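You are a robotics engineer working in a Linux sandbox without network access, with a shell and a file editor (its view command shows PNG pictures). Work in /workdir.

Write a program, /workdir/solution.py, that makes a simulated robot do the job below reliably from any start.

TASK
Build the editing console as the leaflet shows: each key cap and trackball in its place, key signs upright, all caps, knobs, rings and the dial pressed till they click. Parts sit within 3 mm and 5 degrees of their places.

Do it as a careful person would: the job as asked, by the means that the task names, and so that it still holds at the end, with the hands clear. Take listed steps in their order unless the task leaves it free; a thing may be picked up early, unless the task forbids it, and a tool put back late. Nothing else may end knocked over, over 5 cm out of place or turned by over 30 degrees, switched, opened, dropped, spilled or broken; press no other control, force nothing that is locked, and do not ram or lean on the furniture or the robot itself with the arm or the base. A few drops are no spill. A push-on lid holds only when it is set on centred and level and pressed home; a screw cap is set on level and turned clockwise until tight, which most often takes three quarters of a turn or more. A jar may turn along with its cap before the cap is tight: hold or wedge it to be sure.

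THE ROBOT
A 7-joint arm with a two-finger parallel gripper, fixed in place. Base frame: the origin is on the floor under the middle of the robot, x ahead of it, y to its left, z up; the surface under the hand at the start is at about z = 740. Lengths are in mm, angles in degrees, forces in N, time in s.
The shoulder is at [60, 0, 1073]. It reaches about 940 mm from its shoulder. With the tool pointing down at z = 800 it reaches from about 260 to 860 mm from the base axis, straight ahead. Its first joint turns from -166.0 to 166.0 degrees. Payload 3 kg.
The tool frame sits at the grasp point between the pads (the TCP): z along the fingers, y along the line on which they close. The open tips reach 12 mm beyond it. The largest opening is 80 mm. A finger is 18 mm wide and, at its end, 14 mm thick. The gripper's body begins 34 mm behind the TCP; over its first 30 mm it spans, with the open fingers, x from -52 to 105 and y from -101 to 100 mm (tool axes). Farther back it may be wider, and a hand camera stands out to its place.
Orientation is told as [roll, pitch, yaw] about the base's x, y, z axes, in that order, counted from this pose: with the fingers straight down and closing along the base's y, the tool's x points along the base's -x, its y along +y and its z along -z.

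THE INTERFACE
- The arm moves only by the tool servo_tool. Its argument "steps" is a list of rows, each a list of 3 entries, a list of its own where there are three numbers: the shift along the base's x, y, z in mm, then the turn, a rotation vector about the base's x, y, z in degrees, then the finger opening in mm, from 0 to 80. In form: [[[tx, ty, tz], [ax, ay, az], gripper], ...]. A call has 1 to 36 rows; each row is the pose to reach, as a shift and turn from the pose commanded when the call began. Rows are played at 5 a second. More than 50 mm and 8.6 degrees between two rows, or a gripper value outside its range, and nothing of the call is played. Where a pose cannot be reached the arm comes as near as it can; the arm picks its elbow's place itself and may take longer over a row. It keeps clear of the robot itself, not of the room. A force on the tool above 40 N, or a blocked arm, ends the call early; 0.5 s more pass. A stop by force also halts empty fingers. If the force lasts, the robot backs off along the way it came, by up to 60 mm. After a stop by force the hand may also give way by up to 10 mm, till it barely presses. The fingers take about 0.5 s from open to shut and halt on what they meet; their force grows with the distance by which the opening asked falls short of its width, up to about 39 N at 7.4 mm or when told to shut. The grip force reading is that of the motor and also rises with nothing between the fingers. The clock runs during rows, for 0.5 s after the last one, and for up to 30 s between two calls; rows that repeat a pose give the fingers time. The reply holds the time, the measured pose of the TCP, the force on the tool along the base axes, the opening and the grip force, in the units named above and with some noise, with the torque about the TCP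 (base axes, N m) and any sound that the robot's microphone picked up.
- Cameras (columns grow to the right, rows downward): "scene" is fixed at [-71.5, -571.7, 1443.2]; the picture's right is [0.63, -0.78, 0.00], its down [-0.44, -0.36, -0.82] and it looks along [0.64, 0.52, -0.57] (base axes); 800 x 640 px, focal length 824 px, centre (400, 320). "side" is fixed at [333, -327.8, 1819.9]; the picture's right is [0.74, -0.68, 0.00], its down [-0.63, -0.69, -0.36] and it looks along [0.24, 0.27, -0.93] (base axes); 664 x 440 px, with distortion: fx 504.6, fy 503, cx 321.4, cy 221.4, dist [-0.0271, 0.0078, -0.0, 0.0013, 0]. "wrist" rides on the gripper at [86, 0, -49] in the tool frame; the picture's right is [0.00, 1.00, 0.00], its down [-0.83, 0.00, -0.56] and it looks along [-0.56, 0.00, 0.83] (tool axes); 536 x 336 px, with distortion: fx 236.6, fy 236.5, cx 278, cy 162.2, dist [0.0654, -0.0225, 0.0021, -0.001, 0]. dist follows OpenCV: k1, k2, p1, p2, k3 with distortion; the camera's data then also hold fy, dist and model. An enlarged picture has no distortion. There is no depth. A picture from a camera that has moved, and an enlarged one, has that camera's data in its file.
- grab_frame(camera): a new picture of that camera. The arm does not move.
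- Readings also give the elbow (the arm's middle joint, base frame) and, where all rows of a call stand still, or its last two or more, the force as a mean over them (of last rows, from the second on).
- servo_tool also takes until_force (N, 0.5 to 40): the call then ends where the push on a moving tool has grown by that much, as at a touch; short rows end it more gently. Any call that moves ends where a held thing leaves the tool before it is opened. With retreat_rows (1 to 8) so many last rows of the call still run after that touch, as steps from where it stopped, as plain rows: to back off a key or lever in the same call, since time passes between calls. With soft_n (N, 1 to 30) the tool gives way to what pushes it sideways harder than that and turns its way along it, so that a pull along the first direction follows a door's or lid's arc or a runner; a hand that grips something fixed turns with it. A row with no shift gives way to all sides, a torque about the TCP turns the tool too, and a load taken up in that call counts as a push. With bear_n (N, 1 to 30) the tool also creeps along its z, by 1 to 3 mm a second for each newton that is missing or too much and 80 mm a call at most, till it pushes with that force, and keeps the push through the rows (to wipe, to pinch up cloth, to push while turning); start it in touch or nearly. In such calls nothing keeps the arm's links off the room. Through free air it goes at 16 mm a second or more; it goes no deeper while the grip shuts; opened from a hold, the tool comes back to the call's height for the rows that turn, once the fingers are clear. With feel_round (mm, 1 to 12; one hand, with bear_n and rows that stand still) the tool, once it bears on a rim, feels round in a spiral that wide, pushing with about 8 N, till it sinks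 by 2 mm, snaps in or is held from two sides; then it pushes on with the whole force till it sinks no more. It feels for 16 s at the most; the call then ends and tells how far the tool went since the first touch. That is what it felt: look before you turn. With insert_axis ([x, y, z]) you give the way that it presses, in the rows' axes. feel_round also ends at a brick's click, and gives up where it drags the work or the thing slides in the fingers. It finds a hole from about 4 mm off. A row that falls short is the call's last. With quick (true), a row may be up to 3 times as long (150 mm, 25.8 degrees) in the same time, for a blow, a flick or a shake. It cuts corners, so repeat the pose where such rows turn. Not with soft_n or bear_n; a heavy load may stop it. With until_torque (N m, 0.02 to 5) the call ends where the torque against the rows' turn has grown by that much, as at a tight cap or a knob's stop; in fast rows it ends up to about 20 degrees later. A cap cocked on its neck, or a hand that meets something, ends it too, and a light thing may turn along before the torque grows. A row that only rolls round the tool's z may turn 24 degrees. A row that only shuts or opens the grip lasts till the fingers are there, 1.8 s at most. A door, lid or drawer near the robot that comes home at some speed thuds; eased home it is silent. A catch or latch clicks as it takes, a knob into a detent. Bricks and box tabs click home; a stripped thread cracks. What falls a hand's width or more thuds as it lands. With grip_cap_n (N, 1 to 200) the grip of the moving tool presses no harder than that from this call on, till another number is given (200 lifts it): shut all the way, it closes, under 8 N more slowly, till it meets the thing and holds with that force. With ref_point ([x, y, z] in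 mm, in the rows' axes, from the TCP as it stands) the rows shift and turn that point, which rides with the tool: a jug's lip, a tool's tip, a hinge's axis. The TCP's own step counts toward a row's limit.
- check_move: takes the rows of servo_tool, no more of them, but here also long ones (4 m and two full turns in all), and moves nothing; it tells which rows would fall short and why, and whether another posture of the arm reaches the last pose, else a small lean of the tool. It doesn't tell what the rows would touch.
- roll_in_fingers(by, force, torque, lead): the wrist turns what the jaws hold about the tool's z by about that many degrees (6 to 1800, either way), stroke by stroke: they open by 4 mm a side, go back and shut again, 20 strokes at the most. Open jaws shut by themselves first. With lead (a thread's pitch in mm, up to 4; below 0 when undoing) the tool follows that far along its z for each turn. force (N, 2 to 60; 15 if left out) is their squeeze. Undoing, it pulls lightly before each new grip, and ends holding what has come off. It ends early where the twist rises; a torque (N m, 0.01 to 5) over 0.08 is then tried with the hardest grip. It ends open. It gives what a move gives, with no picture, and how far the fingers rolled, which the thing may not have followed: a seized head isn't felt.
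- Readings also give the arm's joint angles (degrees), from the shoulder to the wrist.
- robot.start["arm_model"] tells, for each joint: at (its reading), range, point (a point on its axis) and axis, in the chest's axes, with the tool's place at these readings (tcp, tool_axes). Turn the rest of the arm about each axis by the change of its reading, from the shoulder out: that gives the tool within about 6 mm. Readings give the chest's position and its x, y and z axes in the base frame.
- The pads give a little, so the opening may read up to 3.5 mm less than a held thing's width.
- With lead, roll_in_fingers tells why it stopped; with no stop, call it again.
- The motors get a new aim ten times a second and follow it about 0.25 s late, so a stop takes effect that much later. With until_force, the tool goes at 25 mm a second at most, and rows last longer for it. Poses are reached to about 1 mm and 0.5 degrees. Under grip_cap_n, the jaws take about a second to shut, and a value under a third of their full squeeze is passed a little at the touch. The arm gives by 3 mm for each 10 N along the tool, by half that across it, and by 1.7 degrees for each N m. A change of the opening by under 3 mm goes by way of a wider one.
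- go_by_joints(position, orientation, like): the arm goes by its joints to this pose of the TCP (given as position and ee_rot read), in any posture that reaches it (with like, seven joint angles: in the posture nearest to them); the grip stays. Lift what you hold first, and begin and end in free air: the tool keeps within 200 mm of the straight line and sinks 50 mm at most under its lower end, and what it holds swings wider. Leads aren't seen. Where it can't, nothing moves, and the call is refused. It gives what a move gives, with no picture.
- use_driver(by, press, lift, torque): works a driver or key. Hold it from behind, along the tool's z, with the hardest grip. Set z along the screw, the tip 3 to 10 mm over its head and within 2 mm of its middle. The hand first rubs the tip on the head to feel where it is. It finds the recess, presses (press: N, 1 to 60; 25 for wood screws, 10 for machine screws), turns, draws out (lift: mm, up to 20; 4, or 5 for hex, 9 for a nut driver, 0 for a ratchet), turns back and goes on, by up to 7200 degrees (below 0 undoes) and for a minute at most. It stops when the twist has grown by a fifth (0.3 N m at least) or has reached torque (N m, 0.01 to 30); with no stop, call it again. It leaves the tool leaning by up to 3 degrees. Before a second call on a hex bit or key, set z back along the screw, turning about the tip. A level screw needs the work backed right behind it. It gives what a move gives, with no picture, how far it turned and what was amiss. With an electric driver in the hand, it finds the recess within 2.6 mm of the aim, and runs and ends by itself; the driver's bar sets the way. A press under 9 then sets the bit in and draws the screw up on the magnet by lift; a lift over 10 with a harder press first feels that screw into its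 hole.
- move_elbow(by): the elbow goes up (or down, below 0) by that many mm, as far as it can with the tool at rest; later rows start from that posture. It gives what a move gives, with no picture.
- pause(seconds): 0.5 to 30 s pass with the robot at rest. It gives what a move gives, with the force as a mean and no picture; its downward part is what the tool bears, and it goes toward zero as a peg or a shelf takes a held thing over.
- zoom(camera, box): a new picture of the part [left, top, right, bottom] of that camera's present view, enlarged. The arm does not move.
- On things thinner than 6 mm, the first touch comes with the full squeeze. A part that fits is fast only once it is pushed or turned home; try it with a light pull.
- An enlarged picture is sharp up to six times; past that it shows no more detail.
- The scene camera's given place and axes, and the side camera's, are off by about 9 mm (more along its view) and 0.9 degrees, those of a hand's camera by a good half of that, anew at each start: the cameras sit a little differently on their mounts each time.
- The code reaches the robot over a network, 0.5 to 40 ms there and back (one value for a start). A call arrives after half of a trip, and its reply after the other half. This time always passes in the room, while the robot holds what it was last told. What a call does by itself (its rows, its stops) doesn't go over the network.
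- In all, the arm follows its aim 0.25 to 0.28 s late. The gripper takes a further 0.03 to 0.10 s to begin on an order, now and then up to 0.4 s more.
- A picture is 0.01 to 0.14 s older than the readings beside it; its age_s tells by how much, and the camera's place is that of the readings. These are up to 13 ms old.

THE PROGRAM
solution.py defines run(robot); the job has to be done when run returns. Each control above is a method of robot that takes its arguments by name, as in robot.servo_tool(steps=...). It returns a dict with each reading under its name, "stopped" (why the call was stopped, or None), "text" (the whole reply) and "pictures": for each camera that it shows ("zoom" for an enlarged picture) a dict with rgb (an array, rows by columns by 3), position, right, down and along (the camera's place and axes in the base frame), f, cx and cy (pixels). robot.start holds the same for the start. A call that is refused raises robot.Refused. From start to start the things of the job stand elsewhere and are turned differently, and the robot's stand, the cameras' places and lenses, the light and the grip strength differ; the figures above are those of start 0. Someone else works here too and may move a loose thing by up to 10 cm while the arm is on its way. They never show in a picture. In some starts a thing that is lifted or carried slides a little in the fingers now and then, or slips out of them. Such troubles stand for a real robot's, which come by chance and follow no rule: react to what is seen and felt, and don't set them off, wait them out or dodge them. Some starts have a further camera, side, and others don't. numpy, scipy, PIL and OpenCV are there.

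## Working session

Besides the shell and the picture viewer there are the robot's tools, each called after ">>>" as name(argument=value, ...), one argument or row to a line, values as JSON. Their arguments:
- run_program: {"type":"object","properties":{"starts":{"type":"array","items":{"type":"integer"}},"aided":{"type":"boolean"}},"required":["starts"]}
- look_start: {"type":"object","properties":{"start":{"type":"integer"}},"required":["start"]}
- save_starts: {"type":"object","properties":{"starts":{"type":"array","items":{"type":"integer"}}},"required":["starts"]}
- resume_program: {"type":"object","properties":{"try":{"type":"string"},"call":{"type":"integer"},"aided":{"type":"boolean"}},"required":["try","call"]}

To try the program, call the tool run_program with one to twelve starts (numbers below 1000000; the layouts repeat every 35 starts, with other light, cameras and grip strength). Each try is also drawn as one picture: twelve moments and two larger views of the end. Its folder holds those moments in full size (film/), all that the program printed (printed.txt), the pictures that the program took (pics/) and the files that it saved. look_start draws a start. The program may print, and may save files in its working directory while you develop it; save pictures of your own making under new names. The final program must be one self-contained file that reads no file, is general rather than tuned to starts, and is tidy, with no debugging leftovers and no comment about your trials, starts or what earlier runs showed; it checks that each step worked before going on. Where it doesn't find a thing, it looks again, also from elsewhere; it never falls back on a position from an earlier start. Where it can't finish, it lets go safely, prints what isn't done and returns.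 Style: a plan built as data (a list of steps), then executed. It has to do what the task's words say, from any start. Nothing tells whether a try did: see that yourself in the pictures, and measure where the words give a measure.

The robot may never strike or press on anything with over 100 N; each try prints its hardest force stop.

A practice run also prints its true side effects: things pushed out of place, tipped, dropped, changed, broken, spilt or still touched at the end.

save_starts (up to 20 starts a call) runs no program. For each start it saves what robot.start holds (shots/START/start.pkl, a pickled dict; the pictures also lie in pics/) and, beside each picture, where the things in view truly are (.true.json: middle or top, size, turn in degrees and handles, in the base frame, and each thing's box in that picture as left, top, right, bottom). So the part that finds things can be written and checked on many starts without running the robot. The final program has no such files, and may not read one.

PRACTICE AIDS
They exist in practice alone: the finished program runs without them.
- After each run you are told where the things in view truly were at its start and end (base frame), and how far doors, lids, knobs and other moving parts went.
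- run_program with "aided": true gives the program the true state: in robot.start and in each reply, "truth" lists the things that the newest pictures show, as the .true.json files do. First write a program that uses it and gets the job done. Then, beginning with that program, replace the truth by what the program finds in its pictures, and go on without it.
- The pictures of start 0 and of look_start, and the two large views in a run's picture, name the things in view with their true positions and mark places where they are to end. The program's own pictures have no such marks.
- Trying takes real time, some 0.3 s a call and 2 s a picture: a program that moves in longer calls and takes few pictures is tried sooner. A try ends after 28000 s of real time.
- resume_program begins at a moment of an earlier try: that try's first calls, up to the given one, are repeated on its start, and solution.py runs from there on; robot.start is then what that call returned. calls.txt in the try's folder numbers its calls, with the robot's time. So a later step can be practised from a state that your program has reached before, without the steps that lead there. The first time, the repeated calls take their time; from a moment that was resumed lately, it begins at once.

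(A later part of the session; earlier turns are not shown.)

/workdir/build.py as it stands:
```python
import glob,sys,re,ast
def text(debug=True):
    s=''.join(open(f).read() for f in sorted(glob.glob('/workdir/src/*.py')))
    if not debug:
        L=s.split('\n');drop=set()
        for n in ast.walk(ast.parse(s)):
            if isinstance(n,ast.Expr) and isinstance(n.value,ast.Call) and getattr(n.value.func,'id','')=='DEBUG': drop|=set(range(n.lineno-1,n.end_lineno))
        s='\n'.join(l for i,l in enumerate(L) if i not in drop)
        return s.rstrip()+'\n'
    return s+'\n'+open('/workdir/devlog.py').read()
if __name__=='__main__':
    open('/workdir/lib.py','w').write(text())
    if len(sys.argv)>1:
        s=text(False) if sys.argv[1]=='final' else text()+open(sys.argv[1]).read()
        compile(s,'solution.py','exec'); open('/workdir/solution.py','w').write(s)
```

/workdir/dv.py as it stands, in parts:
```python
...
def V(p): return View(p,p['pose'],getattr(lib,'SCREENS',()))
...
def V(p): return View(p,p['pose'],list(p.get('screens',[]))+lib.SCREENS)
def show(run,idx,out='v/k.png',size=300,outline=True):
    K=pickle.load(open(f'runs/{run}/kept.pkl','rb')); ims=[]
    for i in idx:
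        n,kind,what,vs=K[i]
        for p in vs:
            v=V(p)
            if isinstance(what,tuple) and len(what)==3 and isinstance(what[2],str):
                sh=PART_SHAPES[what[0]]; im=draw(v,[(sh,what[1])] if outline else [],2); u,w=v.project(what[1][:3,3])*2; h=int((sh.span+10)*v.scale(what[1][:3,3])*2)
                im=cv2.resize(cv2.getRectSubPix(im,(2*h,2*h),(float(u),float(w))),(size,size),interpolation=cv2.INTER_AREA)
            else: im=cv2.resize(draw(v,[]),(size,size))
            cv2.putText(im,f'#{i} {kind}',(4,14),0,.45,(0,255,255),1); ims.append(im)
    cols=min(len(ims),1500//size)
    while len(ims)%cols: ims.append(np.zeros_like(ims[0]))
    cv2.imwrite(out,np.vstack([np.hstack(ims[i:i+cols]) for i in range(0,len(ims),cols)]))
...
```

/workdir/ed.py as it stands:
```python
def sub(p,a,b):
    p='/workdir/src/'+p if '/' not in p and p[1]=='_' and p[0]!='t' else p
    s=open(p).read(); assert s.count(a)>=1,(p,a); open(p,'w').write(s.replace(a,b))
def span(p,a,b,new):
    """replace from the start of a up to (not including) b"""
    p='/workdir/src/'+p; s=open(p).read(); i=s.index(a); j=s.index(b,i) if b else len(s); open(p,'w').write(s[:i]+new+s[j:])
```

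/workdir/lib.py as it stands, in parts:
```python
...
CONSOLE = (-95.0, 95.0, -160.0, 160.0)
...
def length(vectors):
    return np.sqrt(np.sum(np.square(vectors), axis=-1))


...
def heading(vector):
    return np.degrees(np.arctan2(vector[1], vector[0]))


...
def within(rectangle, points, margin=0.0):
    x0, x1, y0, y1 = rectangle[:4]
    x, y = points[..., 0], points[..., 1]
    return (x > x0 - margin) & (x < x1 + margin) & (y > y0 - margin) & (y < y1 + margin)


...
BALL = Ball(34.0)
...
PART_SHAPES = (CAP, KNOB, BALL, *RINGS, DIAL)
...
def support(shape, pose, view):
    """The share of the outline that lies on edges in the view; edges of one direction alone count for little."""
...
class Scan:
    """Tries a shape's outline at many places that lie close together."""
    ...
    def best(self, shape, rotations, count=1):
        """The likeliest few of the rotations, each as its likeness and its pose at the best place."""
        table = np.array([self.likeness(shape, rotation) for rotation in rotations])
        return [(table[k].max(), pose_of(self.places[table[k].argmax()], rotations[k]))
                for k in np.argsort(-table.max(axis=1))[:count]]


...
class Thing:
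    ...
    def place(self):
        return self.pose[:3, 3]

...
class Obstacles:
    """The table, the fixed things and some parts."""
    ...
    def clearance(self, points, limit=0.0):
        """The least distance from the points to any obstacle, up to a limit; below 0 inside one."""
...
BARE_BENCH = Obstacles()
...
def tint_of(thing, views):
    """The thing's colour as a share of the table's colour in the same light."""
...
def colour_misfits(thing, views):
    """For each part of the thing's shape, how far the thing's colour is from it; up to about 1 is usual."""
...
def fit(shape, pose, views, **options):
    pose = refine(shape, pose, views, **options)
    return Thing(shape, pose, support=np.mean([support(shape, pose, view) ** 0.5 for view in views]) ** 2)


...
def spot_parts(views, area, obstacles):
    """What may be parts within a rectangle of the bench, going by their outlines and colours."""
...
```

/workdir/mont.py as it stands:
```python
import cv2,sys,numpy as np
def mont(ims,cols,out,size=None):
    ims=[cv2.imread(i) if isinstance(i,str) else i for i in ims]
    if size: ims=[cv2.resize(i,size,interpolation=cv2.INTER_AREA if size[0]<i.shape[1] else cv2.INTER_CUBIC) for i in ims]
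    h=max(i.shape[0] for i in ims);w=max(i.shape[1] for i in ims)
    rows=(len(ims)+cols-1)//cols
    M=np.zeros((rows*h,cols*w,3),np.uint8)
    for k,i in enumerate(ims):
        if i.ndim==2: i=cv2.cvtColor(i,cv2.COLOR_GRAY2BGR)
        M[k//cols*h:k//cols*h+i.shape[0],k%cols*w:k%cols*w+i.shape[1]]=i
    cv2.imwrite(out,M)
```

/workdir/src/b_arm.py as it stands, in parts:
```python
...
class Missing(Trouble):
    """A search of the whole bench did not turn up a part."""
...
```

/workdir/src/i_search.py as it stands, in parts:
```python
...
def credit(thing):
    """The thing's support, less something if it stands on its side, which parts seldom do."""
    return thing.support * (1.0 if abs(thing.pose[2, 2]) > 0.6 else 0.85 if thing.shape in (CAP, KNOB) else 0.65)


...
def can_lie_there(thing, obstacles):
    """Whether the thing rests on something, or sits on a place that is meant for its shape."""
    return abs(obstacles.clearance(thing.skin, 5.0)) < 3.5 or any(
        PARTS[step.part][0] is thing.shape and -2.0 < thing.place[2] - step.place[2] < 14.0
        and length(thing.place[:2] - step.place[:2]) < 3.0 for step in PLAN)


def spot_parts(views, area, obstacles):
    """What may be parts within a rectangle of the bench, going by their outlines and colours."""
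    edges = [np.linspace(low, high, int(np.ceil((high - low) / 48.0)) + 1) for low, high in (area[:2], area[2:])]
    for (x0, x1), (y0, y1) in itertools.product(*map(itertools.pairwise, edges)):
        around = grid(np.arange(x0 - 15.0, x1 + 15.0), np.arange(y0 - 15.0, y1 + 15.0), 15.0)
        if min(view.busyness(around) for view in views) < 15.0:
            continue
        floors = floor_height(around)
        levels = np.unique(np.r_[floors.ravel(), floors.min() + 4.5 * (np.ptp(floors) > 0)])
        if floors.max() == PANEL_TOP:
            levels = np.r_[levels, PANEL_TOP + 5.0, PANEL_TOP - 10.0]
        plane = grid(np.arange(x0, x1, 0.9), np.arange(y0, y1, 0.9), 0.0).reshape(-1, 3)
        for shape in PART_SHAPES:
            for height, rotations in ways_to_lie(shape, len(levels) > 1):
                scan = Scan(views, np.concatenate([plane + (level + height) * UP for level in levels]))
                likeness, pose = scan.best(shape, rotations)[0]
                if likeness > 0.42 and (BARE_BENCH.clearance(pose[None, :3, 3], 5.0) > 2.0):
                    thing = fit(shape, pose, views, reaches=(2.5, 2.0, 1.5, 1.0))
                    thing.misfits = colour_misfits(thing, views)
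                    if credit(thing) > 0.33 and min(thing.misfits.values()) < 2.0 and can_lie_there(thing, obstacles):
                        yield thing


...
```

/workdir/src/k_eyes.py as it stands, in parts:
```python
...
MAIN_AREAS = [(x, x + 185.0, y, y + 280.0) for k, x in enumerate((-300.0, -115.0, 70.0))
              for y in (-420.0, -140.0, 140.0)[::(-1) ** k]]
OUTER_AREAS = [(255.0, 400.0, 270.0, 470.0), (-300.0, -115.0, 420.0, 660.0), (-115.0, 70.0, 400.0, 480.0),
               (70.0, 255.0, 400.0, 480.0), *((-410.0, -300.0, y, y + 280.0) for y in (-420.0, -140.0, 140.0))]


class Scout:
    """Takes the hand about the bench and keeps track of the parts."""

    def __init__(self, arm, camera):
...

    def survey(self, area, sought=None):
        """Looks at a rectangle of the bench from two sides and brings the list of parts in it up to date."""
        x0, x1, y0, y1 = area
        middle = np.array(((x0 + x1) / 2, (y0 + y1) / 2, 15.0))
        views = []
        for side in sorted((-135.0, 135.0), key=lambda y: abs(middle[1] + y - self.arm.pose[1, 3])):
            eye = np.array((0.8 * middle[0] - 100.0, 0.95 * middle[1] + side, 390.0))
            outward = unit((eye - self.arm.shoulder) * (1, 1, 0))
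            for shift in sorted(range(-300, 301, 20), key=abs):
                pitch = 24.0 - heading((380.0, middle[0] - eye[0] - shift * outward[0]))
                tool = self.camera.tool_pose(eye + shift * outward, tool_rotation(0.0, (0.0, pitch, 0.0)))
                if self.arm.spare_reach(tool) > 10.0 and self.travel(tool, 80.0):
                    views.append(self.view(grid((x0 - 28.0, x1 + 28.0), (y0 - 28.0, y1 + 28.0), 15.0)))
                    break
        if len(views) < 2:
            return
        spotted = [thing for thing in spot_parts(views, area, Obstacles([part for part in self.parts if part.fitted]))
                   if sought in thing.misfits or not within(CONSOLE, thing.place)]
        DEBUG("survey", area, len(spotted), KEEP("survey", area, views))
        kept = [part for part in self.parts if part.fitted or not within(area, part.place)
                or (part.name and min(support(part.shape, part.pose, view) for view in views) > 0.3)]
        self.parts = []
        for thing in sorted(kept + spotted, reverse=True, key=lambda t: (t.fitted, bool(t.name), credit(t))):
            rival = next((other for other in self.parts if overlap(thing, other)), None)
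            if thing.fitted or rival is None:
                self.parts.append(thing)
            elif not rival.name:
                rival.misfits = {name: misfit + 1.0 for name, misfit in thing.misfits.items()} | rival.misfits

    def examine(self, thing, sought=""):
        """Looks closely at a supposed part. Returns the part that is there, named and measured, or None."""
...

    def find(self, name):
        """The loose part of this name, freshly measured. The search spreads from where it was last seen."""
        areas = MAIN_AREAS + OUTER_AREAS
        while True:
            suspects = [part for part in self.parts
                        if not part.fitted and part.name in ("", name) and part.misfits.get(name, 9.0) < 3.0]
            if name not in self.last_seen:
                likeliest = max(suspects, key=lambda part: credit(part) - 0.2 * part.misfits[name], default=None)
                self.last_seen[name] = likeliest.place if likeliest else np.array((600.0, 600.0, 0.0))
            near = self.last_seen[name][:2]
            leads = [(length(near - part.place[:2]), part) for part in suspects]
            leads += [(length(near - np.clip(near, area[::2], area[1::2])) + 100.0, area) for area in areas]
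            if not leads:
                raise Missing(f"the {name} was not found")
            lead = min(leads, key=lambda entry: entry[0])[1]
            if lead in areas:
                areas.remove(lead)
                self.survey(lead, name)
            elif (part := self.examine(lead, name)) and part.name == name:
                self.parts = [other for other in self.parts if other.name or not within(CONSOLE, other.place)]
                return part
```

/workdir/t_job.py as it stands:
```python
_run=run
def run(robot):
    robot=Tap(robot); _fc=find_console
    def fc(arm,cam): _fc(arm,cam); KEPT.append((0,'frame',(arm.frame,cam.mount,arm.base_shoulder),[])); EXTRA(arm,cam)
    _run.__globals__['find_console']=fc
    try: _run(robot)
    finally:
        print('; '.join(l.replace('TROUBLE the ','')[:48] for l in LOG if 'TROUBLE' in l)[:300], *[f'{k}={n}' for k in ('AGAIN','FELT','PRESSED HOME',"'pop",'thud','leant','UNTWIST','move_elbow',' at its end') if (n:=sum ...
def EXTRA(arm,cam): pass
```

```bash
cd /workdir && ls runs | tail -15; cat devlog.py; cat src/d_console.py
```

```text
021_start6
022_start15
023_start36
023_start37
023_start38
023_start39
023_start40
023_start42
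023_start43
023_start44
023_start45
023_start47
023_start48
023_start50
024_start40
import pickle, time
np.set_printoptions(suppress=True, precision=2, linewidth=200)
LOG = []
ECHO = [False]
NCALL = [0]
def DEBUG(*a):
    s = f"[{NCALL[0]}] " + " ".join(f"{x:.2f}" if isinstance(x, (float, np.floating)) else str(x) for x in a)
    LOG.append(s)
    if ECHO[0]: print(s)
class Tap:
    STD = ('stopped', 'text', 't', 'position', 'ee_rot', 'wrist_force', 'ft_torque', 'grip_width', 'grasp_force', 'joint angles', 'elbow', "joints allow a turn about the tool's z of", 'chest position', 'chest axes', 'truth', 'pictures')
    def __init__(s, robot): s.r = robot; s.start = robot.start; s.Refused = robot.Refused; s.t0 = time.time()
    def __getattr__(s, n):
        f = getattr(s.r, n)
        def g(**k):
            r = f(**k); NCALL[0] += 1
            if 'position' in r:
                DEBUG('   >', n, len(k.get('steps', [])), np.round(k['steps'][-1][0], 1) if 'steps' in k else '', {a: b for a, b in k.items() if a != 'steps'} or '', 't', r['t'], r['position'], r['ee_rot'], 'F', r['wrist_force'], 'w', r['grip_width'], r['grasp_force'], 'q', r['joint angles'], r['stopped'] or '', {a: b for a, b in r.items() if a not in s.STD and not a.startswith('stop')} or '')
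            elif n == 'check_move': DEBUG('   > check', r['text'][:300])
            return r
        return g
    def done(s):
        open('log.txt', 'w').write('\n'.join(LOG) + '\n'); pickle.dump(KEPT, open('kept.pkl', 'wb')); print('real', round(time.time() - s.t0), 'cpu', round(time.process_time()))
KEPT = []
def pack(v): return dict(rgb=v.rgb.astype(np.uint8),f=v.focal[0],fy=v.focal[1],cx=v.centre[0]+.5,cy=v.centre[1]+.5,dist=v.dist,pose=v.pose,screens=v.screens[:2])
def KEEP(kind, what, views):
    if isinstance(what, Thing): what = (PART_SHAPES.index(what.shape), what.pose, what.name)
    for v in views:
        if not hasattr(v, 'packed') or v.packed['pose'] is not v.pose: v.packed = pack(v)
    KEPT.append((NCALL[0], kind, what, [v.packed for v in views])); return f'#{len(KEPT) - 1}'
def SAY(t):
    if t is None: return 'None'
    best = min(t.misfits, key=t.misfits.get) if t.misfits else ''
    return f"<{t.name or best + '?'} {t.place.round(1)} tilt {angle_between(t.pose[:3, 2], UP):.0f} yaw {heading(t.pose[:, 0]):.0f} s={t.support:.2f} c={t.misfits.get(t.name or best, 0):.1f}>"
# ---------------------------------------------------------------- finding the console

CALIBRATION_VIEWS = (  # the camera's place, the tool's yaw and its lean
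    ((40, 63, 270), 0, (0, 25, 0)), ((-40, 210, 220), 0, (0, 0, 0)), ((-30, 150, 200), -65, (-20, 0, 0)),
    ((-110, 63, 175), 0, (0, -22, 0)), ((-50, 63, 170), 0, (0, 8, 0)), ((-70, -110, 220), 0, (0, 0, 0)),
    ((-30, -90, 170), 0, (28, 0, 0)), ((0, -100, 200), 75, (0, 0, 0)), ((110, 20, 215), 150, (0, 0, 0)))


def match_board(view, shoulder):
    """Looks for the dark console on its wooden board. Returns the likeness and the bench frame."""
    cell = 6.0
    steps = np.arange(-1350.0, 1350.0, cell)
    plane = grid(shoulder[0] + steps, shoulder[1] + steps, (BOARD_TOP + PANEL_TOP) / 2)
    seen = view.shows(plane).astype(np.float32)[..., None]
    log = np.log(view.colours(plane) + 10.0)
    looks = np.stack([log.mean(axis=-1), 1.5 * (log[..., 0] - log[..., 2])], axis=-1) * seen
    around = cv2.blur(looks, (61, 61)) / (cv2.blur(seen, (61, 61))[..., None] + 1e-3)
    looks = np.clip(looks - around, -0.6, 0.6) * seen
    square = grid(*[np.arange(-72, 73) * cell] * 2, 0.0)
    outward = plane[..., :2] - shoulder[:2]
    best = (-1.0, np.eye(4))
    for yaw in range(0, 360, 4):
        local = square @ turn_z(yaw)
        console = within(CONSOLE, local)
        wood = within(BOARD, local) & ~console
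        table = within(BOARD, local, 30.0) & ~within(BOARD, local)
        console, wood, table = (area.astype(np.float32) / area.sum() for area in (console, wood, table))
        likeness = (cv2.filter2D(looks[..., 0], -1, wood - console)
                    + cv2.filter2D(looks[..., 1], -1, 2 * wood - console - table)) / 3
        likeness[(unit(outward) @ turn_z(yaw)[:2, 0] < 0.3) | (length(outward) > 850.0)] = -1.0
        at = np.unravel_index(likeness.argmax(), likeness.shape)
        if likeness[at] > best[0]:
            best = (likeness[at], pose_of((*plane[at][:2], 0.0), turn_z(yaw)))
    return best


def match_bars(view, reach, yaws=(0.0,)):
    """Looks for the ten colour bars near their expected place. Returns their contrast and their offset, a pose."""
    cell = 0.5
    count = int(2 * reach / cell) + 1
    corner = COLOUR_BARS.min(axis=0)[:2] - reach - 15.0
    axes = [np.arange(low, high + reach + 15.0, cell) for low, high in zip(corner, COLOUR_BARS.max(axis=0))]
    best = (-np.inf, np.eye(4))
    for yaw in yaws:
        plane = grid(*axes, PANEL_TOP) @ turn_z(yaw).T
        strip = cv2.blur(np.log(view.colours(plane).max(axis=-1) + 10.0), (34, 5))
        contrast = strip - np.maximum(np.roll(strip, 8, axis=0), np.roll(strip, -8, axis=0))
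        contrast = np.minimum(contrast, 2 * strip - np.roll(strip, 18, axis=1) - np.roll(strip, -18, axis=1))
        contrast *= cv2.erode(view.shows(plane).astype(np.uint8), np.ones((21, 41), np.uint8))
        starts = np.rint((COLOUR_BARS[:, :2] - reach - corner) / cell).astype(int)
        total = np.mean([np.sqrt(np.maximum(contrast[i:i + count, j:j + count], 0.0)) for i, j in starts], axis=0)
        at = np.unravel_index(total.argmax(), total.shape)
        if total[at] > best[0]:
            best = (total[at], pose_of(rotation=turn_z(yaw)) @ pose_of((*(np.array(at) * cell - reach), 0.0)))
    return best


def bar_pixel(view, frame, middle):
    """Where the picture shows the middle of a colour bar, or None."""
    for across, half, half_along, reach in ((1, 9.1, 0.6, 6.5), (0, 2.0, 7.0, 1.8), (1, 9.1, 0.8, 1.4)):
        steps = np.arange(-reach, reach, 0.05)
        edges = []
        for side in (-half, half):
            patch = grid(side + steps, np.linspace(-half_along, half_along, 15), 0.0)
            points = apply(frame, middle + (patch[..., [1, 0, 2]] if across else patch))
            if not view.shows(points).all():
                return None
            profile = gaussian_filter1d(view.colours(points).mean(axis=1), 4.0, axis=0, order=1, mode="nearest")
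            slope = length(profile)
            weight = np.maximum(slope - 0.6 * slope.max(), 0.0)
            if slope.max() < 0.4 or weight[0] > 0 or weight[-1] > 0:
                return None
            edges.append(side + weight @ steps / weight.sum())
        if abs(edges[1] - edges[0] - 2 * half) > 0.4 + 0.15 * half:
            return None
        middle = middle + np.mean(edges) * np.eye(3)[across]
    return view.project(apply(frame, middle))


def adjust(camera, sightings):
    """The camera correction and the console's offset that best explain the sighted bars, and the error in pixels."""
    spread = np.array([10.0, 10.0, 15.0, 1.0, 1.0, 1.0, 30.0, 30.0, 5.0, 3.0])
    given = [camera.given_pose(picture) for picture, _, _ in sightings]

    def poses(x):
        return pose_of(x[:3], turn(x[3:6])), pose_of(x[6:9], turn_z(x[9]))

    def misfit(x):
        correction, offset = poses(x)
        errors = [0.3 * x / spread]
        for pose, (picture, bars, pixels) in zip(given, sightings):
            local = apply(inverse(pose @ correction) @ offset, bars)
            centre = np.array([picture["cx"], picture["cy"]]) - 0.5
            errors.append(np.ravel(local[:, :2] / local[:, 2:] * picture["f"] + centre - pixels))
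        return np.concatenate(errors)

    fit = least_squares(misfit, least_squares(misfit, np.zeros(10)).x, loss="cauchy", f_scale=0.3)
    DEBUG("calibration", fit.x.round(2), np.median(np.abs(fit.fun)).round(3), [len(s[1]) for s in sightings])
    return *poses(fit.x), np.median(np.abs(fit.fun))


def calibrate(arm, camera):
    """Finds the exact bench frame and the camera's seat on its mount from several views of the colour bars."""
    sightings, readings, offset = [], [], np.eye(4)
    cover = np.concatenate([COLOUR_BARS + (x, y, 0.0) for x in (-14.0, 14.0) for y in (-22.0, 22.0)])
    for eye, yaw, lean in CALIBRATION_VIEWS:
        pose = camera.tool_pose(np.array(eye, float), tool_rotation(yaw, lean))
        if arm.spare_reach(pose) < 0:
            continue
        arm.move(pose)
        picture = camera.picture(apply(offset, cover))
        view = View(picture, inverse(offset) @ camera.given_pose(picture) @ camera.correction)
        slip = match_bars(view, 16.0)[1]
        pixels = [(bar, bar_pixel(view, slip, bar)) for bar in COLOUR_BARS]
        pixels = [(bar, pixel) for bar, pixel in pixels if pixel is not None]
        if len(pixels) >= 4:
            sightings.append((picture, *map(np.array, zip(*pixels))))
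            readings.append(arm.base_pose)
            camera.correction, offset, _ = adjust(camera, sightings)
    if len(sightings) >= 6:
        camera.match_readings([picture for picture, _, _ in sightings], readings)
        camera.correction, offset, error = adjust(camera, sightings)
        DEBUG("kept", pickle.dump((sightings, readings, arm.frame, [camera.given_pose(s[0]) for s in sightings]), open("calib.pkl", "wb")))
        if error < 0.5:
            arm.frame = arm.frame @ offset
            return True
    camera.correction = np.eye(4)
    return False


def console_guesses(arm, camera):
    """Yields likely bench frames: from the first pictures, then from new ones taken from other places."""
    home = arm.base_pose
    pictures = list(arm.robot.start["pictures"].values())
    table = pose_of((0.0, 0.0, TABLE_HEIGHT))
    for swing in (None, 0.0, 30.0, -30.0, 60.0, -60.0):
        if swing is not None:
            arm.frame = table
            bearing = heading(home[:3, 3]) + swing
            arm.move(pose_of(turn_z(bearing) @ (480.0, 0.0, 380.0), tool_rotation(bearing)))
            pictures = [camera.picture(), arm.robot.grab_frame(camera="scene")["pictures"]["scene"]]
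        matches = [match_board(View(picture, inverse(table) @ camera_pose(picture)), arm.base_shoulder)
                   for picture in pictures]
        for likeness, frame in sorted(matches, key=lambda match: -match[0]):
            DEBUG("board", likeness, frame[:2, 3], heading(frame[:, 0]))
            if likeness > 0.28:
                yield table @ frame


def find_console(arm, camera):
    """Makes the bench frame the arm's working frame."""
    for frame in console_guesses(arm, camera):
        arm.frame = frame
        arm.move(camera.tool_pose(COLOUR_BARS.mean(axis=0) + (-127.0, 0.0, 315.0), tool_rotation(0.0)))
        contrast, offset = match_bars(camera.view(grid((-60.0, 130.0), (-90.0, 215.0), PANEL_TOP)),
                                      60.0, np.arange(-8.0, 8.1, 1.0))
        DEBUG("bars", contrast, offset[:2, 3], heading(offset[:, 0]))
        if contrast > 0.5:
            arm.frame = frame @ offset
            if calibrate(arm, camera):
                return
    raise Trouble("the console was not found")


def console_drift(view, drift):
    """The console's pose on the bench, from a view of its colour bars and its last known pose."""
    drift = drift @ match_bars(view.seen_from(drift), 16.0, np.arange(-5.0, 5.1, 1.0))[1]
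    sighted = [(bar, pixel) for bar in COLOUR_BARS if (pixel := bar_pixel(view, drift, bar)) is not None]
    if len(sighted) < 5:
        return None
    bars, pixels = map(np.array, zip(*sighted))

    def moved(x):
        return drift @ pose_of((*x[:2], 0.0), turn_z(x[2]))

    return moved(least_squares(lambda x: np.ravel(view.project(apply(moved(x), bars)) - pixels), np.zeros(3),
                               loss="soft_l1", f_scale=0.3).x)
```

```bash
cd /workdir && python3 - <<E
from dv import *
import glob
run=glob.glob('runs/02*_start47')[-1]
K=pickle.load(open(run+'/kept.pkl','rb'))
for i in (7,91):
    n,kind,area,vs=K[i]; views=[V(p) for p in vs]
    print(i,area,[v.eye.round() for v in views])
    P=np.array([-64,-244,26.])
    steps=np.arange(-8,8.1,.9)
    sc=Scan(views,P+np.array(list(itertools.product(steps,steps,(0,)))))
    l,pose=sc.best(BALL,[np.eye(3)])[0]
    print(l,pose[:3,3])
    t=fit(BALL,pose,views,reaches=(2.5,2,1.5,1)); print(t.place,t.support,[support(BALL,t.pose,v) for v in views],colour_misfits(t,views),tint_of(t,views),BARE_BENCH.clearance(t.skin,5))
    for t in spot_parts(views,area,Obstacles()): print(PART_SHAPES.index(t.shape),t.place.round(),round(t.support,2),{k:round(v,1) for k,v in t.misfits.items()})
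E
```

```text
7 (-115.0, 70.0, -420.0, -140.0) [array([-118., -131.,  389.]), array([-120., -321.,  392.])]
0.6312273366074118 [ -63.9 -243.9   26. ]
[ -63.09 -244.64   21.56] 0.5351108493264172 [0.5176721762847768, 0.552838402576988] {'black ball': np.float64(0.3217491703260192), 'grey ball': np.float64(3.502657432267665), 'white ball': np.float64(5.338040793036219)} [0.25 0.24 0.26] -4.444924870916129
3 [ -83. -366.   13.] 0.8 {'ball ring': np.float64(0.7)}
1 [ -60. -243.   21.] 0.38 {'knob': np.float64(1.1)}
0 [  -4. -215.   13.] 0.34 {'green cap': np.float64(3.5), 'red cap': np.float64(2.8), 'yellow cap': np.float64(2.7), 'blue cap': np.float64(4.5), 'purple cap': np.float64(3.7), 'brown cap': np.float64(1.5), 'orange cap': np.float64(2.5), 'white cap': np.float64(3.7), 'teal cap': np.float64(4.4), 'pink cap': np.float64(2.4)}
5 [  70. -377.   10.] 0.51 {'dial': np.float64(0.5)}
2 [  65. -373.   15.] 0.34 {'black ball': np.float64(4.5), 'grey ball': np.float64(1.2), 'white ball': np.float64(0.7)}
0 [  66. -215.   13.] 0.35 {'green cap': np.float64(3.6), 'red cap': np.float64(2.9), 'yellow cap': np.float64(2.8), 'blue cap': np.float64(4.4), 'purple cap': np.float64(3.6), 'brown cap': np.float64(1.7), 'orange cap': np.float64(2.6), 'white cap': np.float64(3.4), 'teal cap': np.float64(4.3), 'pink cap': np.float64(2.2)}
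91 (-115.0, 70.0, -420.0, -140.0) [array([-112., -129.,  392.]), array([-119., -321.,  384.])]
0.6120849716820898 [ -63.  -244.8   26. ]
[ -62.71 -244.67   22.25] 0.5293775575530042 [0.5168604500987575, 0.5420444240341805] {'black ball': np.float64(0.31438153446289896), 'grey ball': np.float64(3.5541662324056538), 'white ball': np.float64(5.382138547987549)} [0.25 0.24 0.25] -3.74581076813039
3 [ -83. -366.   13.] 0.72 {'ball ring': np.float64(0.8)}
2 [  69. -376.   18.] 0.34 {'black ball': np.float64(4.9), 'grey ball': np.float64(1.6), 'white ball': np.float64(0.4)}
5 [  70. -377.   11.] 0.5 {'dial': np.float64(0.5)}
0 [  67. -215.   14.] 0.37 {'green cap': np.float64(3.5), 'red cap': np.float64(2.9), 'yellow cap': np.float64(2.8), 'blue cap': np.float64(4.4), 'purple cap': np.float64(3.6), 'brown cap': np.float64(1.7), 'orange cap': np.float64(2.6), 'white cap': np.float64(3.4), 'teal cap': np.float64(4.3), 'pink cap': np.float64(2.3)}
```

```bash
cd /workdir && cat ed.py && python3 - <<'E'
from ed import *
sub('src/i_search.py','''                    thing = fit(shape, pose, views, reaches=(2.5, 2.0, 1.5, 1.0))
''','''                    thing = fit(shape, pose, views, reaches=(2.5, 2.0, 1.5, 1.0))
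                    if not can_lie_there(thing, obstacles):  # depth is what far views tell least well
                        thing = fit(shape, pose, views, reaches=(1.5, 1.0), freedom=(1, 1, 0, 0, 0, 1))
''')
span('src/k_eyes.py','    def find(self, name):','\n\n\n',"""    def search(self, name, areas, thorough):
        \"\"\"Surveys areas and examines suspects, outward from where the part was last seen, until it turns up.\"\"\"
        cleared = []
        while True:
            loose = [part for part in self.parts if not part.fitted and part not in cleared]
            suspects = [part for part in loose if part.name in ("", name) and part.misfits.get(name, 9.0) < 3.0]
            if name not in self.last_seen:
                likeliest = max(suspects, key=lambda part: credit(part) - 0.2 * part.misfits[name], default=None)
                self.last_seen[name] = likeliest.place if likeliest else np.array((600.0, 600.0, 0.0))
            near = self.last_seen[name][:2]
            leads = [(length(near - part.place[:2]), part) for part in (loose if thorough else suspects)]
            leads += [(length(near - np.clip(near, area[::2], area[1::2])) + 100.0, area) for area in areas]
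            if not leads:
                return None
            lead = min(leads, key=lambda entry: entry[0])[1]
            if lead in areas:
                areas = [area for area in areas if area != lead]
                self.survey(lead, name, height=290.0 if thorough else SURVEY_HEIGHT)
            elif (part := self.examine(lead, name)) and part.name == name:
                return part
            else:
                cleared.append(part)

    def find(self, name):
        \"\"\"The loose part of this name, freshly measured.\"\"\"
        part = self.search(name, ALL_AREAS, thorough=False) or self.search(name, HALF_AREAS, thorough=True)
        if part is None:
            raise Missing(f"the {name} was not found")
        self.parts = [other for other in self.parts if other.name or not within(CONSOLE, other.place)]
        return part""")
sub('src/k_eyes.py','''for y in (-420.0, -140.0, 140.0))]

''','''for y in (-420.0, -140.0, 140.0))]
ALL_AREAS = MAIN_AREAS + OUTER_AREAS
HALF_AREAS = [(x0, x1, *ys) for x0, x1, y0, y1 in ALL_AREAS for ys in itertools.pairwise((y0, (y0 + y1) / 2, y1))]
SURVEY_HEIGHT = 390.0

''')
sub('src/k_eyes.py','def survey(self, area, sought=None):','def survey(self, area, sought=None, height=SURVEY_HEIGHT):')
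sub('src/k_eyes.py','0.95 * middle[1] + side, 390.0))','0.95 * middle[1] + side, height))')
sub('src/k_eyes.py','heading((380.0, middle[0]','heading((height - 10.0, middle[0]')
E
tail -45 src/k_eyes.py; python3 build.py t_job.py
```

```text
def sub(p,a,b):
    p='/workdir/src/'+p if '/' not in p and p[1]=='_' and p[0]!='t' else p
    s=open(p).read(); assert s.count(a)>=1,(p,a); open(p,'w').write(s.replace(a,b))
def span(p,a,b,new):
    """replace from the start of a up to (not including) b"""
    p='/workdir/src/'+p; s=open(p).read(); i=s.index(a); j=s.index(b,i) if b else len(s); open(p,'w').write(s[:i]+new+s[j:])
        view = self.view(part.place + (part.shape.span + 6.0) * CUBE)
        seen = fit(part.shape, part.pose, [view], reaches=(2.0, 1.5, 1.0, 0.7, 0.5),
                   freedom=(1, 1, 0, 0, 0, part.shape is not BALL))
        DEBUG("sees", part.name, seen.place - part.place, angle_between(seen.pose[:3, 0], part.pose[:3, 0]), seen.support, KEEP("sees", part, [view]))
        if seen.support < 0.35 or length(seen.place - part.place) > 2.5:
            return None
        seen.name = part.name
        identify(seen, [view], self.wanted)
        return seen

    def sits_at(self, part, step, high=2.0):
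        """Whether the step's part is centred on its place, the right way round, and at most so high above it."""
        pose = inverse(self.drift @ pose_of(step.place)) @ part.pose
        return (part.name == step.part and length(pose[:2, 3]) < 2.5 and -2.5 < pose[2, 3] < high
                and (part.shape is BALL or pose[2, 2] > 0.98) and (part.shape is not CAP or abs(heading(pose[:, 0])) < 4.0))

    def track_console(self):
        view = self.look(COLOUR_BARS.mean(axis=0), 115.0, lambda direction: angle_between(direction, (-0.3, 0.0, 1.0)))
        drift = console_drift(view, self.drift)
        DEBUG("drift", None if drift is None else (drift[:2, 3], heading(drift[:, 0])), KEEP("drift", None, [view]))
        self.drift = self.drift if drift is None else drift

    def find(self, name):
        """The loose part of this name, freshly measured. The search spreads from where it was last seen."""
        areas = MAIN_AREAS + OUTER_AREAS
        while True:
            suspects = [part for part in self.parts
                        if not part.fitted and part.name in ("", name) and part.misfits.get(name, 9.0) < 3.0]
            if name not in self.last_seen:
                likeliest = max(suspects, key=lambda part: credit(part) - 0.2 * part.misfits[name], default=None)
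                self.last_seen[name] = likeliest.place if likeliest else np.array((600.0, 600.0, 0.0))
            near = self.last_seen[name][:2]
            leads = [(length(near - part.place[:2]), part) for part in suspects]
            leads += [(length(near - np.clip(near, area[::2], area[1::2])) + 100.0, area) for area in areas]
            if not leads:
                raise Missing(f"the {name} was not found")
            lead = min(leads, key=lambda entry: entry[0])[1]
            if lead in areas:
                areas.remove(lead)
                self.survey(lead, name)
            elif (part := self.examine(lead, name)) and part.name == name:
                self.parts = [other for other in self.parts if other.name or not within(CONSOLE, other.place)]
                return part

Traceback (most recent call last):
  File "<stdin>", line 7, in <module>
  File "/workdir/ed.py", line 6, in span
    p='/workdir/src/'+p; s=open(p).read(); i=s.index(a); j=s.index(b,i) if b else len(s); open(p,'w').write(s[:i]+new+s[j:])
                           ~~~~^^^
FileNotFoundError: [Errno 2] No such file or directory: '/workdir/src/src/k_eyes.py'
```

```bash
cd /workdir && python3 - <<'E'
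from ed import *
span('k_eyes.py','    def find(self, name):',None,"""    def search(self, name, areas, thorough):
        \"\"\"Surveys areas and examines suspects, outward from where the part was last seen, until it turns up.\"\"\"
        cleared = []
        while True:
            loose = [part for part in self.parts if not part.fitted and part not in cleared]
            suspects = [part for part in loose if part.name in ("", name) and part.misfits.get(name, 9.0) < 3.0]
            if name not in self.last_seen:
                likeliest = max(suspects, key=lambda part: credit(part) - 0.2 * part.misfits[name], default=None)
                self.last_seen[name] = likeliest.place if likeliest else np.array((600.0, 600.0, 0.0))
            near = self.last_seen[name][:2]
            leads = [(length(near - part.place[:2]), part) for part in (loose if thorough else suspects)]
            leads += [(length(near - np.clip(near, area[::2], area[1::2])) + 100.0, area) for area in areas]
            if not leads:
                return None
            lead = min(leads, key=lambda entry: entry[0])[1]
            if lead in areas:
                areas = [area for area in areas if area != lead]
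                self.survey(lead, name, height=290.0 if thorough else SURVEY_HEIGHT)
            elif (part := self.examine(lead, name)) and part.name == name:
                return part
            else:
                cleared.append(part)

    def find(self, name):
        \"\"\"The loose part of this name, freshly measured.\"\"\"
        part = self.search(name, ALL_AREAS, thorough=False) or self.search(name, HALF_AREAS, thorough=True)
        if part is None:
            raise Missing(f"the {name} was not found")
        self.parts = [other for other in self.parts if other.name or not within(CONSOLE, other.place)]
        return part


""")
sub('src/k_eyes.py','''for y in (-420.0, -140.0, 140.0))]

''','''for y in (-420.0, -140.0, 140.0))]
ALL_AREAS = MAIN_AREAS + OUTER_AREAS
HALF_AREAS = [(x0, x1, *ys) for x0, x1, y0, y1 in ALL_AREAS for ys in itertools.pairwise((y0, (y0 + y1) / 2, y1))]
SURVEY_HEIGHT = 390.0

''')
sub('src/k_eyes.py','def survey(self, area, sought=None):','def survey(self, area, sought=None, height=SURVEY_HEIGHT):')
sub('src/k_eyes.py','0.95 * middle[1] + side, 390.0))','0.95 * middle[1] + side, height))')
sub('src/k_eyes.py','heading((380.0, middle[0]','heading((height - 10.0, middle[0]')
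E
grep -n "depth is what" src/i_search.py; sed -n 1,16p src/k_eyes.py; python3 build.py t_job.py; python3 -c "import lib"; cat ev.sh lg.sh
```

```text
71:                    if not can_lie_there(thing, obstacles):  # depth is what far views tell least well
# ---------------------------------------------------------------- moving about and looking

CUBE = np.array(list(itertools.product((-1.0, 1.0), repeat=3)))
MAIN_AREAS = [(x, x + 185.0, y, y + 280.0) for k, x in enumerate((-300.0, -115.0, 70.0))
              for y in (-420.0, -140.0, 140.0)[::(-1) ** k]]
OUTER_AREAS = [(255.0, 400.0, 270.0, 470.0), (-300.0, -115.0, 420.0, 660.0), (-115.0, 70.0, 400.0, 480.0),
               (70.0, 255.0, 400.0, 480.0), *((-410.0, -300.0, y, y + 280.0) for y in (-420.0, -140.0, 140.0))]
ALL_AREAS = MAIN_AREAS + OUTER_AREAS
HALF_AREAS = [(x0, x1, *ys) for x0, x1, y0, y1 in ALL_AREAS for ys in itertools.pairwise((y0, (y0 + y1) / 2, y1))]
SURVEY_HEIGHT = 390.0


class Scout:
    """Takes the hand about the bench and keeps track of the parts."""

    def __init__(self, arm, camera):
#!/bin/bash
# ev.sh run from to : event lines
grep -v '   >' runs/$1/log.txt | grep -v 'calibration\|kept\|holes\|sign ' | sed -e 's/np.float64//g; s/array//g' | awk -v a=$2 -v b=$3 '{n=substr($1,2)+0; if(n>=a&&n<=b)print}' | grep -v 'shapes \[[^,]*$' | cut -c1-150
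#!/bin/bash
# lg.sh run from to : raw log lines of these calls
awk -v a=$2 -v b=$3 '{n=substr($1,2)+0; if(n>=a&&n<=b)print}' runs/$1/log.txt | sed -e 's/np.float64//g; s/array//g; s/   > servo_tool/>/; s/the force on the tool changed by as much as was asked; the commanded pose now lies on the row.s line, as far along as the tool got/FORCE/g' | sed -e 's/ q \[[^]]*\]//; s/, .insert_axis[^}]*//' | cut -c1-${4:-230}
```

>>> run_program(
  starts=[36,44,45,47,11,31],
)

```text
start 36: the program ran to its end; ended at 661 s after 519 calls; force stops 1, the hardest at 40 N; side effects: none; picture: runs/025_start36/film.png
truly, at the start (base frame, mm): black trackball middle [785.0, -370.0, 766.0], turned -86.0 degrees; grey trackball middle [368.0, -155.0, 757.0], turned -153.0 degrees; white trackball middle [441.0, -142.0, 757.0], turned -103.0 degrees; green key cap middle [488.0, 145.0, 750.0], turned 95.0 degrees; red key cap middle [490.0, -171.0, 746.0], turned -64.0 degrees; yellow key cap middle [683.0, 176.0, 755.0], turned 47.0 degrees; blue key cap middle [741.0, 165.0, 755.0], turned 51.0 degrees; purple key cap middle [551.0, 221.0, 755.0], turned -145.0 degrees; brown key cap middle [783.0, 83.0, 755.0], turned -50.0 degrees; orange key cap middle [595.0, 253.0, 755.0], turned 114.0 degrees; white key cap middle [410.0, -58.0, 746.0], turned -83.0 degrees; teal key cap middle [429.0, 124.0, 746.0], turned 52.0 degrees; pink key cap middle [461.0, 65.0, 746.0], turned -163.0 degrees; silver ball ring middle [556.0, -423.0, 756.0], turned -141.0 degrees; silver ball ring middle [656.0, -423.0, 756.0], turned 81.0 degrees; silver ball ring middle [456.0, -409.0, 747.0], turned -53.0 degrees
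truly, at the end (base frame, mm): black trackball middle [567.0, 35.0, 784.0], turned -80.0 degrees; grey trackball middle [567.0, -39.0, 784.0], turned -152.0 degrees; white trackball middle [567.0, -113.0, 784.0], turned -103.0 degrees; green key cap middle [686.0, 53.0, 788.0], turned -90.0 degrees; red key cap middle [686.0, 17.0, 788.0], turned -90.0 degrees; yellow key cap middle [686.0, -19.0, 788.0], turned -90.0 degrees; blue key cap middle [686.0, -55.0, 788.0], turned -90.0 degrees; purple key cap middle [686.0, -91.0, 788.0], turned -90.0 degrees; brown key cap middle [644.0, 53.0, 788.0], turned -90.0 degrees; orange key cap middle [644.0, 17.0, 788.0], turned -90.0 degrees; white key cap middle [644.0, -19.0, 788.0], turned -90.0 degrees; teal key cap middle [644.0, -55.0, 788.0], turned -91.0 degrees; pink key cap middle [644.0, -91.0, 788.0], turned -90.0 degrees; silver ball ring middle [567.0, 35.0, 785.0], turned -135.0 degrees; silver ball ring middle [567.0, -113.0, 785.0], turned 96.0 degrees; silver ball ring middle [567.0, -39.0, 785.0], turned -83.0 degrees
The console is built.
 AGAIN=4 FELT=1 PRESSED HOME=1 'pop=1 move_elbow=13
real 1253 cpu 63

start 44: the program ran to its end; ended at 649 s after 517 calls; force stops 0; side effects: none; picture: runs/025_start44/film.png
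truly, at the start (base frame, mm): black trackball middle [514.0, -469.0, 757.0], turned 108.0 degrees; grey trackball middle [447.0, -274.0, 757.0], turned 172.0 degrees; white trackball middle [679.0, -455.0, 757.0], turned 26.0 degrees; green key cap middle [472.0, 61.0, 746.0], turned 151.0 degrees; red key cap middle [734.0, 210.0, 755.0], turned 29.0 degrees; yellow key cap middle [427.0, 197.0, 746.0], turned -17.0 degrees; blue key cap middle [736.0, 147.0, 755.0], turned 116.0 degrees; purple key cap middle [778.0, -34.0, 755.0], turned -41.0 degrees; brown key cap middle [744.0, 21.0, 755.0], turned -61.0 degrees; orange key cap middle [741.0, 60.0, 755.0], turned -177.0 degrees; white key cap middle [416.0, 19.0, 746.0], turned 0.0 degrees; teal key cap middle [627.0, 127.0, 755.0], turned 125.0 degrees; pink key cap middle [550.0, 221.0, 755.0], turned -23.0 degrees; silver ball ring middle [757.0, -441.0, 754.0], turned 142.0 degrees; silver ball ring middle [535.0, -345.0, 756.0], turned 85.0 degrees; silver ball ring middle [403.0, -403.0, 747.0], turned 155.0 degrees
truly, at the end (base frame, mm): black trackball middle [567.0, 37.0, 784.0], turned 109.0 degrees; grey trackball middle [567.0, -37.0, 784.0], turned 171.0 degrees; white trackball middle [567.0, -111.0, 784.0], turned 26.0 degrees; green key cap middle [686.0, 55.0, 788.0], turned -90.0 degrees; red key cap middle [686.0, 19.0, 788.0], turned -90.0 degrees; yellow key cap middle [686.0, -17.0, 788.0], turned -90.0 degrees; blue key cap middle [686.0, -53.0, 788.0], turned -91.0 degrees; purple key cap middle [686.0, -89.0, 788.0], turned -90.0 degrees; brown key cap middle [644.0, 55.0, 788.0], turned -90.0 degrees; orange key cap middle [644.0, 19.0, 788.0], turned -90.0 degrees; white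 key cap middle [644.0, -17.0, 788.0], turned -90.0 degrees; teal key cap middle [644.0, -53.0, 788.0], turned -90.0 degrees; pink key cap middle [644.0, -89.0, 788.0], turned -89.0 degrees; silver ball ring middle [567.0, -111.0, 785.0], turned 110.0 degrees; silver ball ring middle [567.0, -37.0, 785.0], turned 85.0 degrees; silver ball ring middle [567.0, 37.0, 785.0], turned 155.0 degrees
The console is built.
 AGAIN=2 FELT=3 PRESSED HOME=1 move_elbow=6
real 1165 cpu 84

start 45: the program ran to its end; ended at 698 s after 534 calls; force stops 1, the hardest at 40 N; side effects: none; picture: runs/025_start45/film.png
truly, at the start (base frame, mm): black trackball middle [767.0, -422.0, 757.0], turned 80.0 degrees; grey trackball middle [502.0, -332.0, 757.0], turned 159.0 degrees; white trackball middle [524.0, -167.0, 757.0], turned 84.0 degrees; green key cap middle [426.0, 189.0, 746.0], turned -170.0 degrees; red key cap middle [494.0, 116.0, 746.0], turned -18.0 degrees; yellow key cap middle [610.0, 234.0, 755.0], turned -157.0 degrees; blue key cap middle [524.0, 29.0, 746.0], turned -23.0 degrees; purple key cap middle [452.0, 1.0, 746.0], turned -82.0 degrees; brown key cap middle [701.0, 305.0, 755.0], turned 39.0 degrees; orange key cap middle [826.0, -27.0, 755.0], turned 152.0 degrees; white key cap middle [763.0, 328.0, 751.0], turned -180.0 degrees; teal key cap middle [660.0, 280.0, 755.0], turned -80.0 degrees; pink key cap middle [800.0, 91.0, 755.0], turned 148.0 degrees; silver ball ring middle [493.0, -72.0, 747.0], turned 67.0 degrees; silver ball ring middle [536.0, -257.0, 753.0], turned 113.0 degrees; silver ball ring middle [526.0, -407.0, 747.0], turned -71.0 degrees
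truly, at the end (base frame, mm): black trackball middle [617.0, 87.0, 784.0], turned 80.0 degrees; grey trackball middle [617.0, 13.0, 784.0], turned 159.0 degrees; white trackball middle [617.0, -61.0, 784.0], turned 84.0 degrees; green key cap middle [736.0, 106.0, 788.0], turned -90.0 degrees; red key cap middle [736.0, 70.0, 788.0], turned -90.0 degrees; yellow key cap middle [736.0, 34.0, 788.0], turned -90.0 degrees; blue key cap middle [736.0, -2.0, 788.0], turned -90.0 degrees; purple key cap middle [736.0, -38.0, 788.0], turned -90.0 degrees; brown key cap middle [694.0, 106.0, 788.0], turned -90.0 degrees; orange key cap middle [694.0, 70.0, 788.0], turned -90.0 degrees; white key cap middle [694.0, 34.0, 788.0], turned -90.0 degrees; teal key cap middle [694.0, -2.0, 788.0], turned -90.0 degrees; pink key cap middle [694.0, -38.0, 788.0], turned -90.0 degrees; silver ball ring middle [617.0, 87.0, 785.0], turned 64.0 degrees; silver ball ring middle [617.0, -61.0, 785.0], turned 144.0 degrees; silver ball ring middle [617.0, 13.0, 785.0], turned -71.0 degrees
The console is built.
 AGAIN=1 FELT=3 move_elbow=15
real 1225 cpu 85

start 47: the program ran to its end; ended at 775 s after 593 calls; force stops 0; side effects: none; picture: runs/025_start47/film.png
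truly, at the start (base frame, mm): black trackball middle [551.0, -324.0, 766.0], turned -155.0 degrees; grey trackball middle [447.0, -259.0, 757.0], turned 108.0 degrees; white trackball middle [356.0, -255.0, 757.0], turned -45.0 degrees; green key cap middle [635.0, 203.0, 755.0], turned 123.0 degrees; red key cap middle [770.0, -80.0, 755.0], turned 137.0 degrees; yellow key cap middle [767.0, 66.0, 755.0], turned -8.0 degrees; blue key cap middle [336.0, 155.0, 746.0], turned -22.0 degrees; purple key cap middle [636.0, 288.0, 750.0], turned -3.0 degrees; brown key cap middle [718.0, 197.0, 755.0], turned 81.0 degrees; orange key cap middle [453.0, -31.0, 746.0], turned 65.0 degrees; white key cap middle [571.0, 126.0, 755.0], turned -17.0 degrees; teal key cap middle [429.0, 122.0, 746.0], turned -101.0 degrees; pink key cap middle [492.0, 206.0, 751.0], turned 113.0 degrees; silver ball ring middle [532.0, -445.0, 753.0], turned -143.0 degrees; silver ball ring middle [422.0, -117.0, 747.0], turned 119.0 degrees; silver ball ring middle [752.0, -364.0, 756.0], turned -139.0 degrees
truly, at the end (base frame, mm): black trackball middle [567.0, 39.0, 784.0], turned -165.0 degrees; grey trackball middle [567.0, -36.0, 784.0], turned 113.0 degrees; white trackball middle [567.0, -110.0, 784.0], turned -47.0 degrees; green key cap middle [685.0, 57.0, 788.0], turned -90.0 degrees; red key cap middle [686.0, 21.0, 788.0], turned -90.0 degrees; yellow key cap middle [686.0, -15.0, 788.0], turned -91.0 degrees; blue key cap middle [686.0, -51.0, 788.0], turned -90.0 degrees; purple key cap middle [686.0, -87.0, 788.0], turned -89.0 degrees; brown key cap middle [643.0, 57.0, 788.0], turned -90.0 degrees; orange key cap middle [644.0, 21.0, 788.0], turned -90.0 degrees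; white key cap middle [644.0, -15.0, 788.0], turned -90.0 degrees; teal key cap middle [644.0, -51.0, 788.0], turned -90.0 degrees; pink key cap middle [644.0, -87.0, 788.0], turned -90.0 degrees; silver ball ring middle [567.0, -109.0, 785.0], turned -141.0 degrees; silver ball ring middle [567.0, -35.0, 785.0], turned 100.0 degrees; silver ball ring middle [566.0, 39.0, 785.0], turned -138.0 degrees
The console is built.
[231] part slipped out of the fingers; [314] part slipped out of the fingers AGAIN=4 FELT=5 PRESSED HOME=1 move_elbow=17
real 1324 cpu 81

start 11: the program ran to its end; ended at 902 s after 707 calls; force stops 1, the hardest at 40 N; side effects: none; picture: runs/025_start11/film.png
truly, at the start (base frame, mm): black trackball middle [742.0, 426.0, 757.0], turned 42.0 degrees; grey trackball middle [472.0, 716.0, 766.0], turned -119.0 degrees; white trackball middle [166.0, 478.0, 757.0], turned 39.0 degrees; green key cap middle [228.0, 493.0, 746.0], turned -119.0 degrees; red key cap middle [67.0, 797.0, 755.0], turned 6.0 degrees; yellow key cap middle [123.0, 654.0, 753.0], turned -20.0 degrees; blue key cap middle [143.0, 588.0, 746.0], turned -65.0 degrees; purple key cap middle [134.0, 845.0, 755.0], turned -134.0 degrees; brown key cap middle [376.0, 798.0, 755.0], turned 22.0 degrees; orange key cap middle [115.0, 745.0, 755.0], turned 78.0 degrees; white key cap middle [395.0, 762.0, 755.0], turned 29.0 degrees; teal key cap middle [406.0, 713.0, 755.0], turned 146.0 degrees; pink key cap middle [24.0, 740.0, 750.0], turned -72.0 degrees; silver ball ring middle [556.0, 295.0, 756.0], turned -100.0 degrees; silver ball ring middle [636.0, 361.0, 753.0], turned 95.0 degrees; silver ball ring middle [556.0, 444.0, 756.0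], turned 132.0 degrees
truly, at the end (base frame, mm): black trackball middle [233.0, 639.0, 784.0], turned 33.0 degrees; grey trackball middle [286.0, 587.0, 784.0], turned -117.0 degrees; white trackball middle [338.0, 535.0, 784.0], turned 37.0 degrees; green key cap middle [305.0, 736.0, 788.0], turned -44.0 degrees; red key cap middle [330.0, 711.0, 788.0], turned -45.0 degrees; yellow key cap middle [356.0, 685.0, 788.0], turned -44.0 degrees; blue key cap middle [381.0, 660.0, 788.0], turned -44.0 degrees; purple key cap middle [407.0, 635.0, 788.0], turned -45.0 degrees; brown key cap middle [275.0, 707.0, 788.0], turned -45.0 degrees; orange key cap middle [301.0, 681.0, 788.0], turned -45.0 degrees; white key cap middle [326.0, 656.0, 788.0], turned -45.0 degrees; teal key cap middle [352.0, 630.0, 788.0], turned -45.0 degrees; pink key cap middle [377.0, 605.0, 788.0], turned -45.0 degrees; silver ball ring middle [286.0, 587.0, 785.0], turned -102.0 degrees; silver ball ring middle [338.0, 535.0, 785.0], turned 94.0 degrees; silver ball ring middle [234.0, 639.0, 785.0], turned 135.0 degrees
The console is built.
 AGAIN=10 FELT=5 PRESSED HOME=1 'pop=1 move_elbow=18
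real 1666 cpu 99

start 31: the program ran to its end; ended at 703 s after 541 calls; force stops 0; side effects: none; picture: runs/025_start31/film.png
truly, at the start (base frame, mm): black trackball middle [851.0, 118.0, 757.0], turned -38.0 degrees; grey trackball middle [767.0, 25.0, 757.0], turned 133.0 degrees; white trackball middle [427.0, 258.0, 757.0], turned 134.0 degrees; green key cap middle [380.0, 489.0, 755.0], turned 27.0 degrees; red key cap middle [339.0, 440.0, 754.0], turned 88.0 degrees; yellow key cap middle [419.0, 717.0, 755.0], turned 68.0 degrees; blue key cap middle [576.0, 602.0, 755.0], turned 9.0 degrees; purple key cap middle [375.0, 623.0, 755.0], turned 169.0 degrees; brown key cap middle [378.0, 569.0, 755.0], turned 139.0 degrees; orange key cap middle [694.0, 479.0, 755.0], turned 101.0 degrees; white key cap middle [607.0, 504.0, 755.0], turned 43.0 degrees; teal key cap middle [421.0, 511.0, 755.0], turned 115.0 degrees; pink key cap middle [451.0, 622.0, 755.0], turned 0.0 degrees; silver ball ring middle [737.0, 143.0, 756.0], turned -121.0 degrees; silver ball ring middle [917.0, 180.0, 747.0], turned 135.0 degrees; silver ball ring middle [863.0, 255.0, 756.0], turned -45.0 degrees
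truly, at the end (base frame, mm): black trackball middle [446.0, 427.0, 784.0], turned -37.0 degrees; grey trackball middle [499.0, 375.0, 784.0], turned 132.0 degrees; white trackball middle [550.0, 323.0, 784.0], turned 135.0 degrees; green key cap middle [518.0, 524.0, 788.0], turned -45.0 degrees; red key cap middle [543.0, 498.0, 788.0], turned -45.0 degrees; yellow key cap middle [569.0, 473.0, 788.0], turned -45.0 degrees; blue key cap middle [594.0, 447.0, 788.0], turned -45.0 degrees; purple key cap middle [619.0, 422.0, 788.0], turned -45.0 degrees; brown key cap middle [488.0, 494.0, 788.0], turned -45.0 degrees; orange key cap middle [513.0, 469.0, 788.0], turned -45.0 degrees; white key cap middle [539.0, 443.0, 788.0], turned -45.0 degrees; teal key cap middle [564.0, 418.0, 788.0], turned -45.0 degrees; pink key cap middle [590.0, 392.0, 788.0], turned -45.0 degrees; silver ball ring middle [446.0, 427.0, 785.0], turned -117.0 degrees; silver ball ring middle [551.0, 322.0, 785.0], turned -90.0 degrees; silver ball ring middle [498.0, 375.0, 785.0], turned -46.0 degrees
The console is built.
 AGAIN=3 FELT=2 move_elbow=16
real 1315 cpu 69
```

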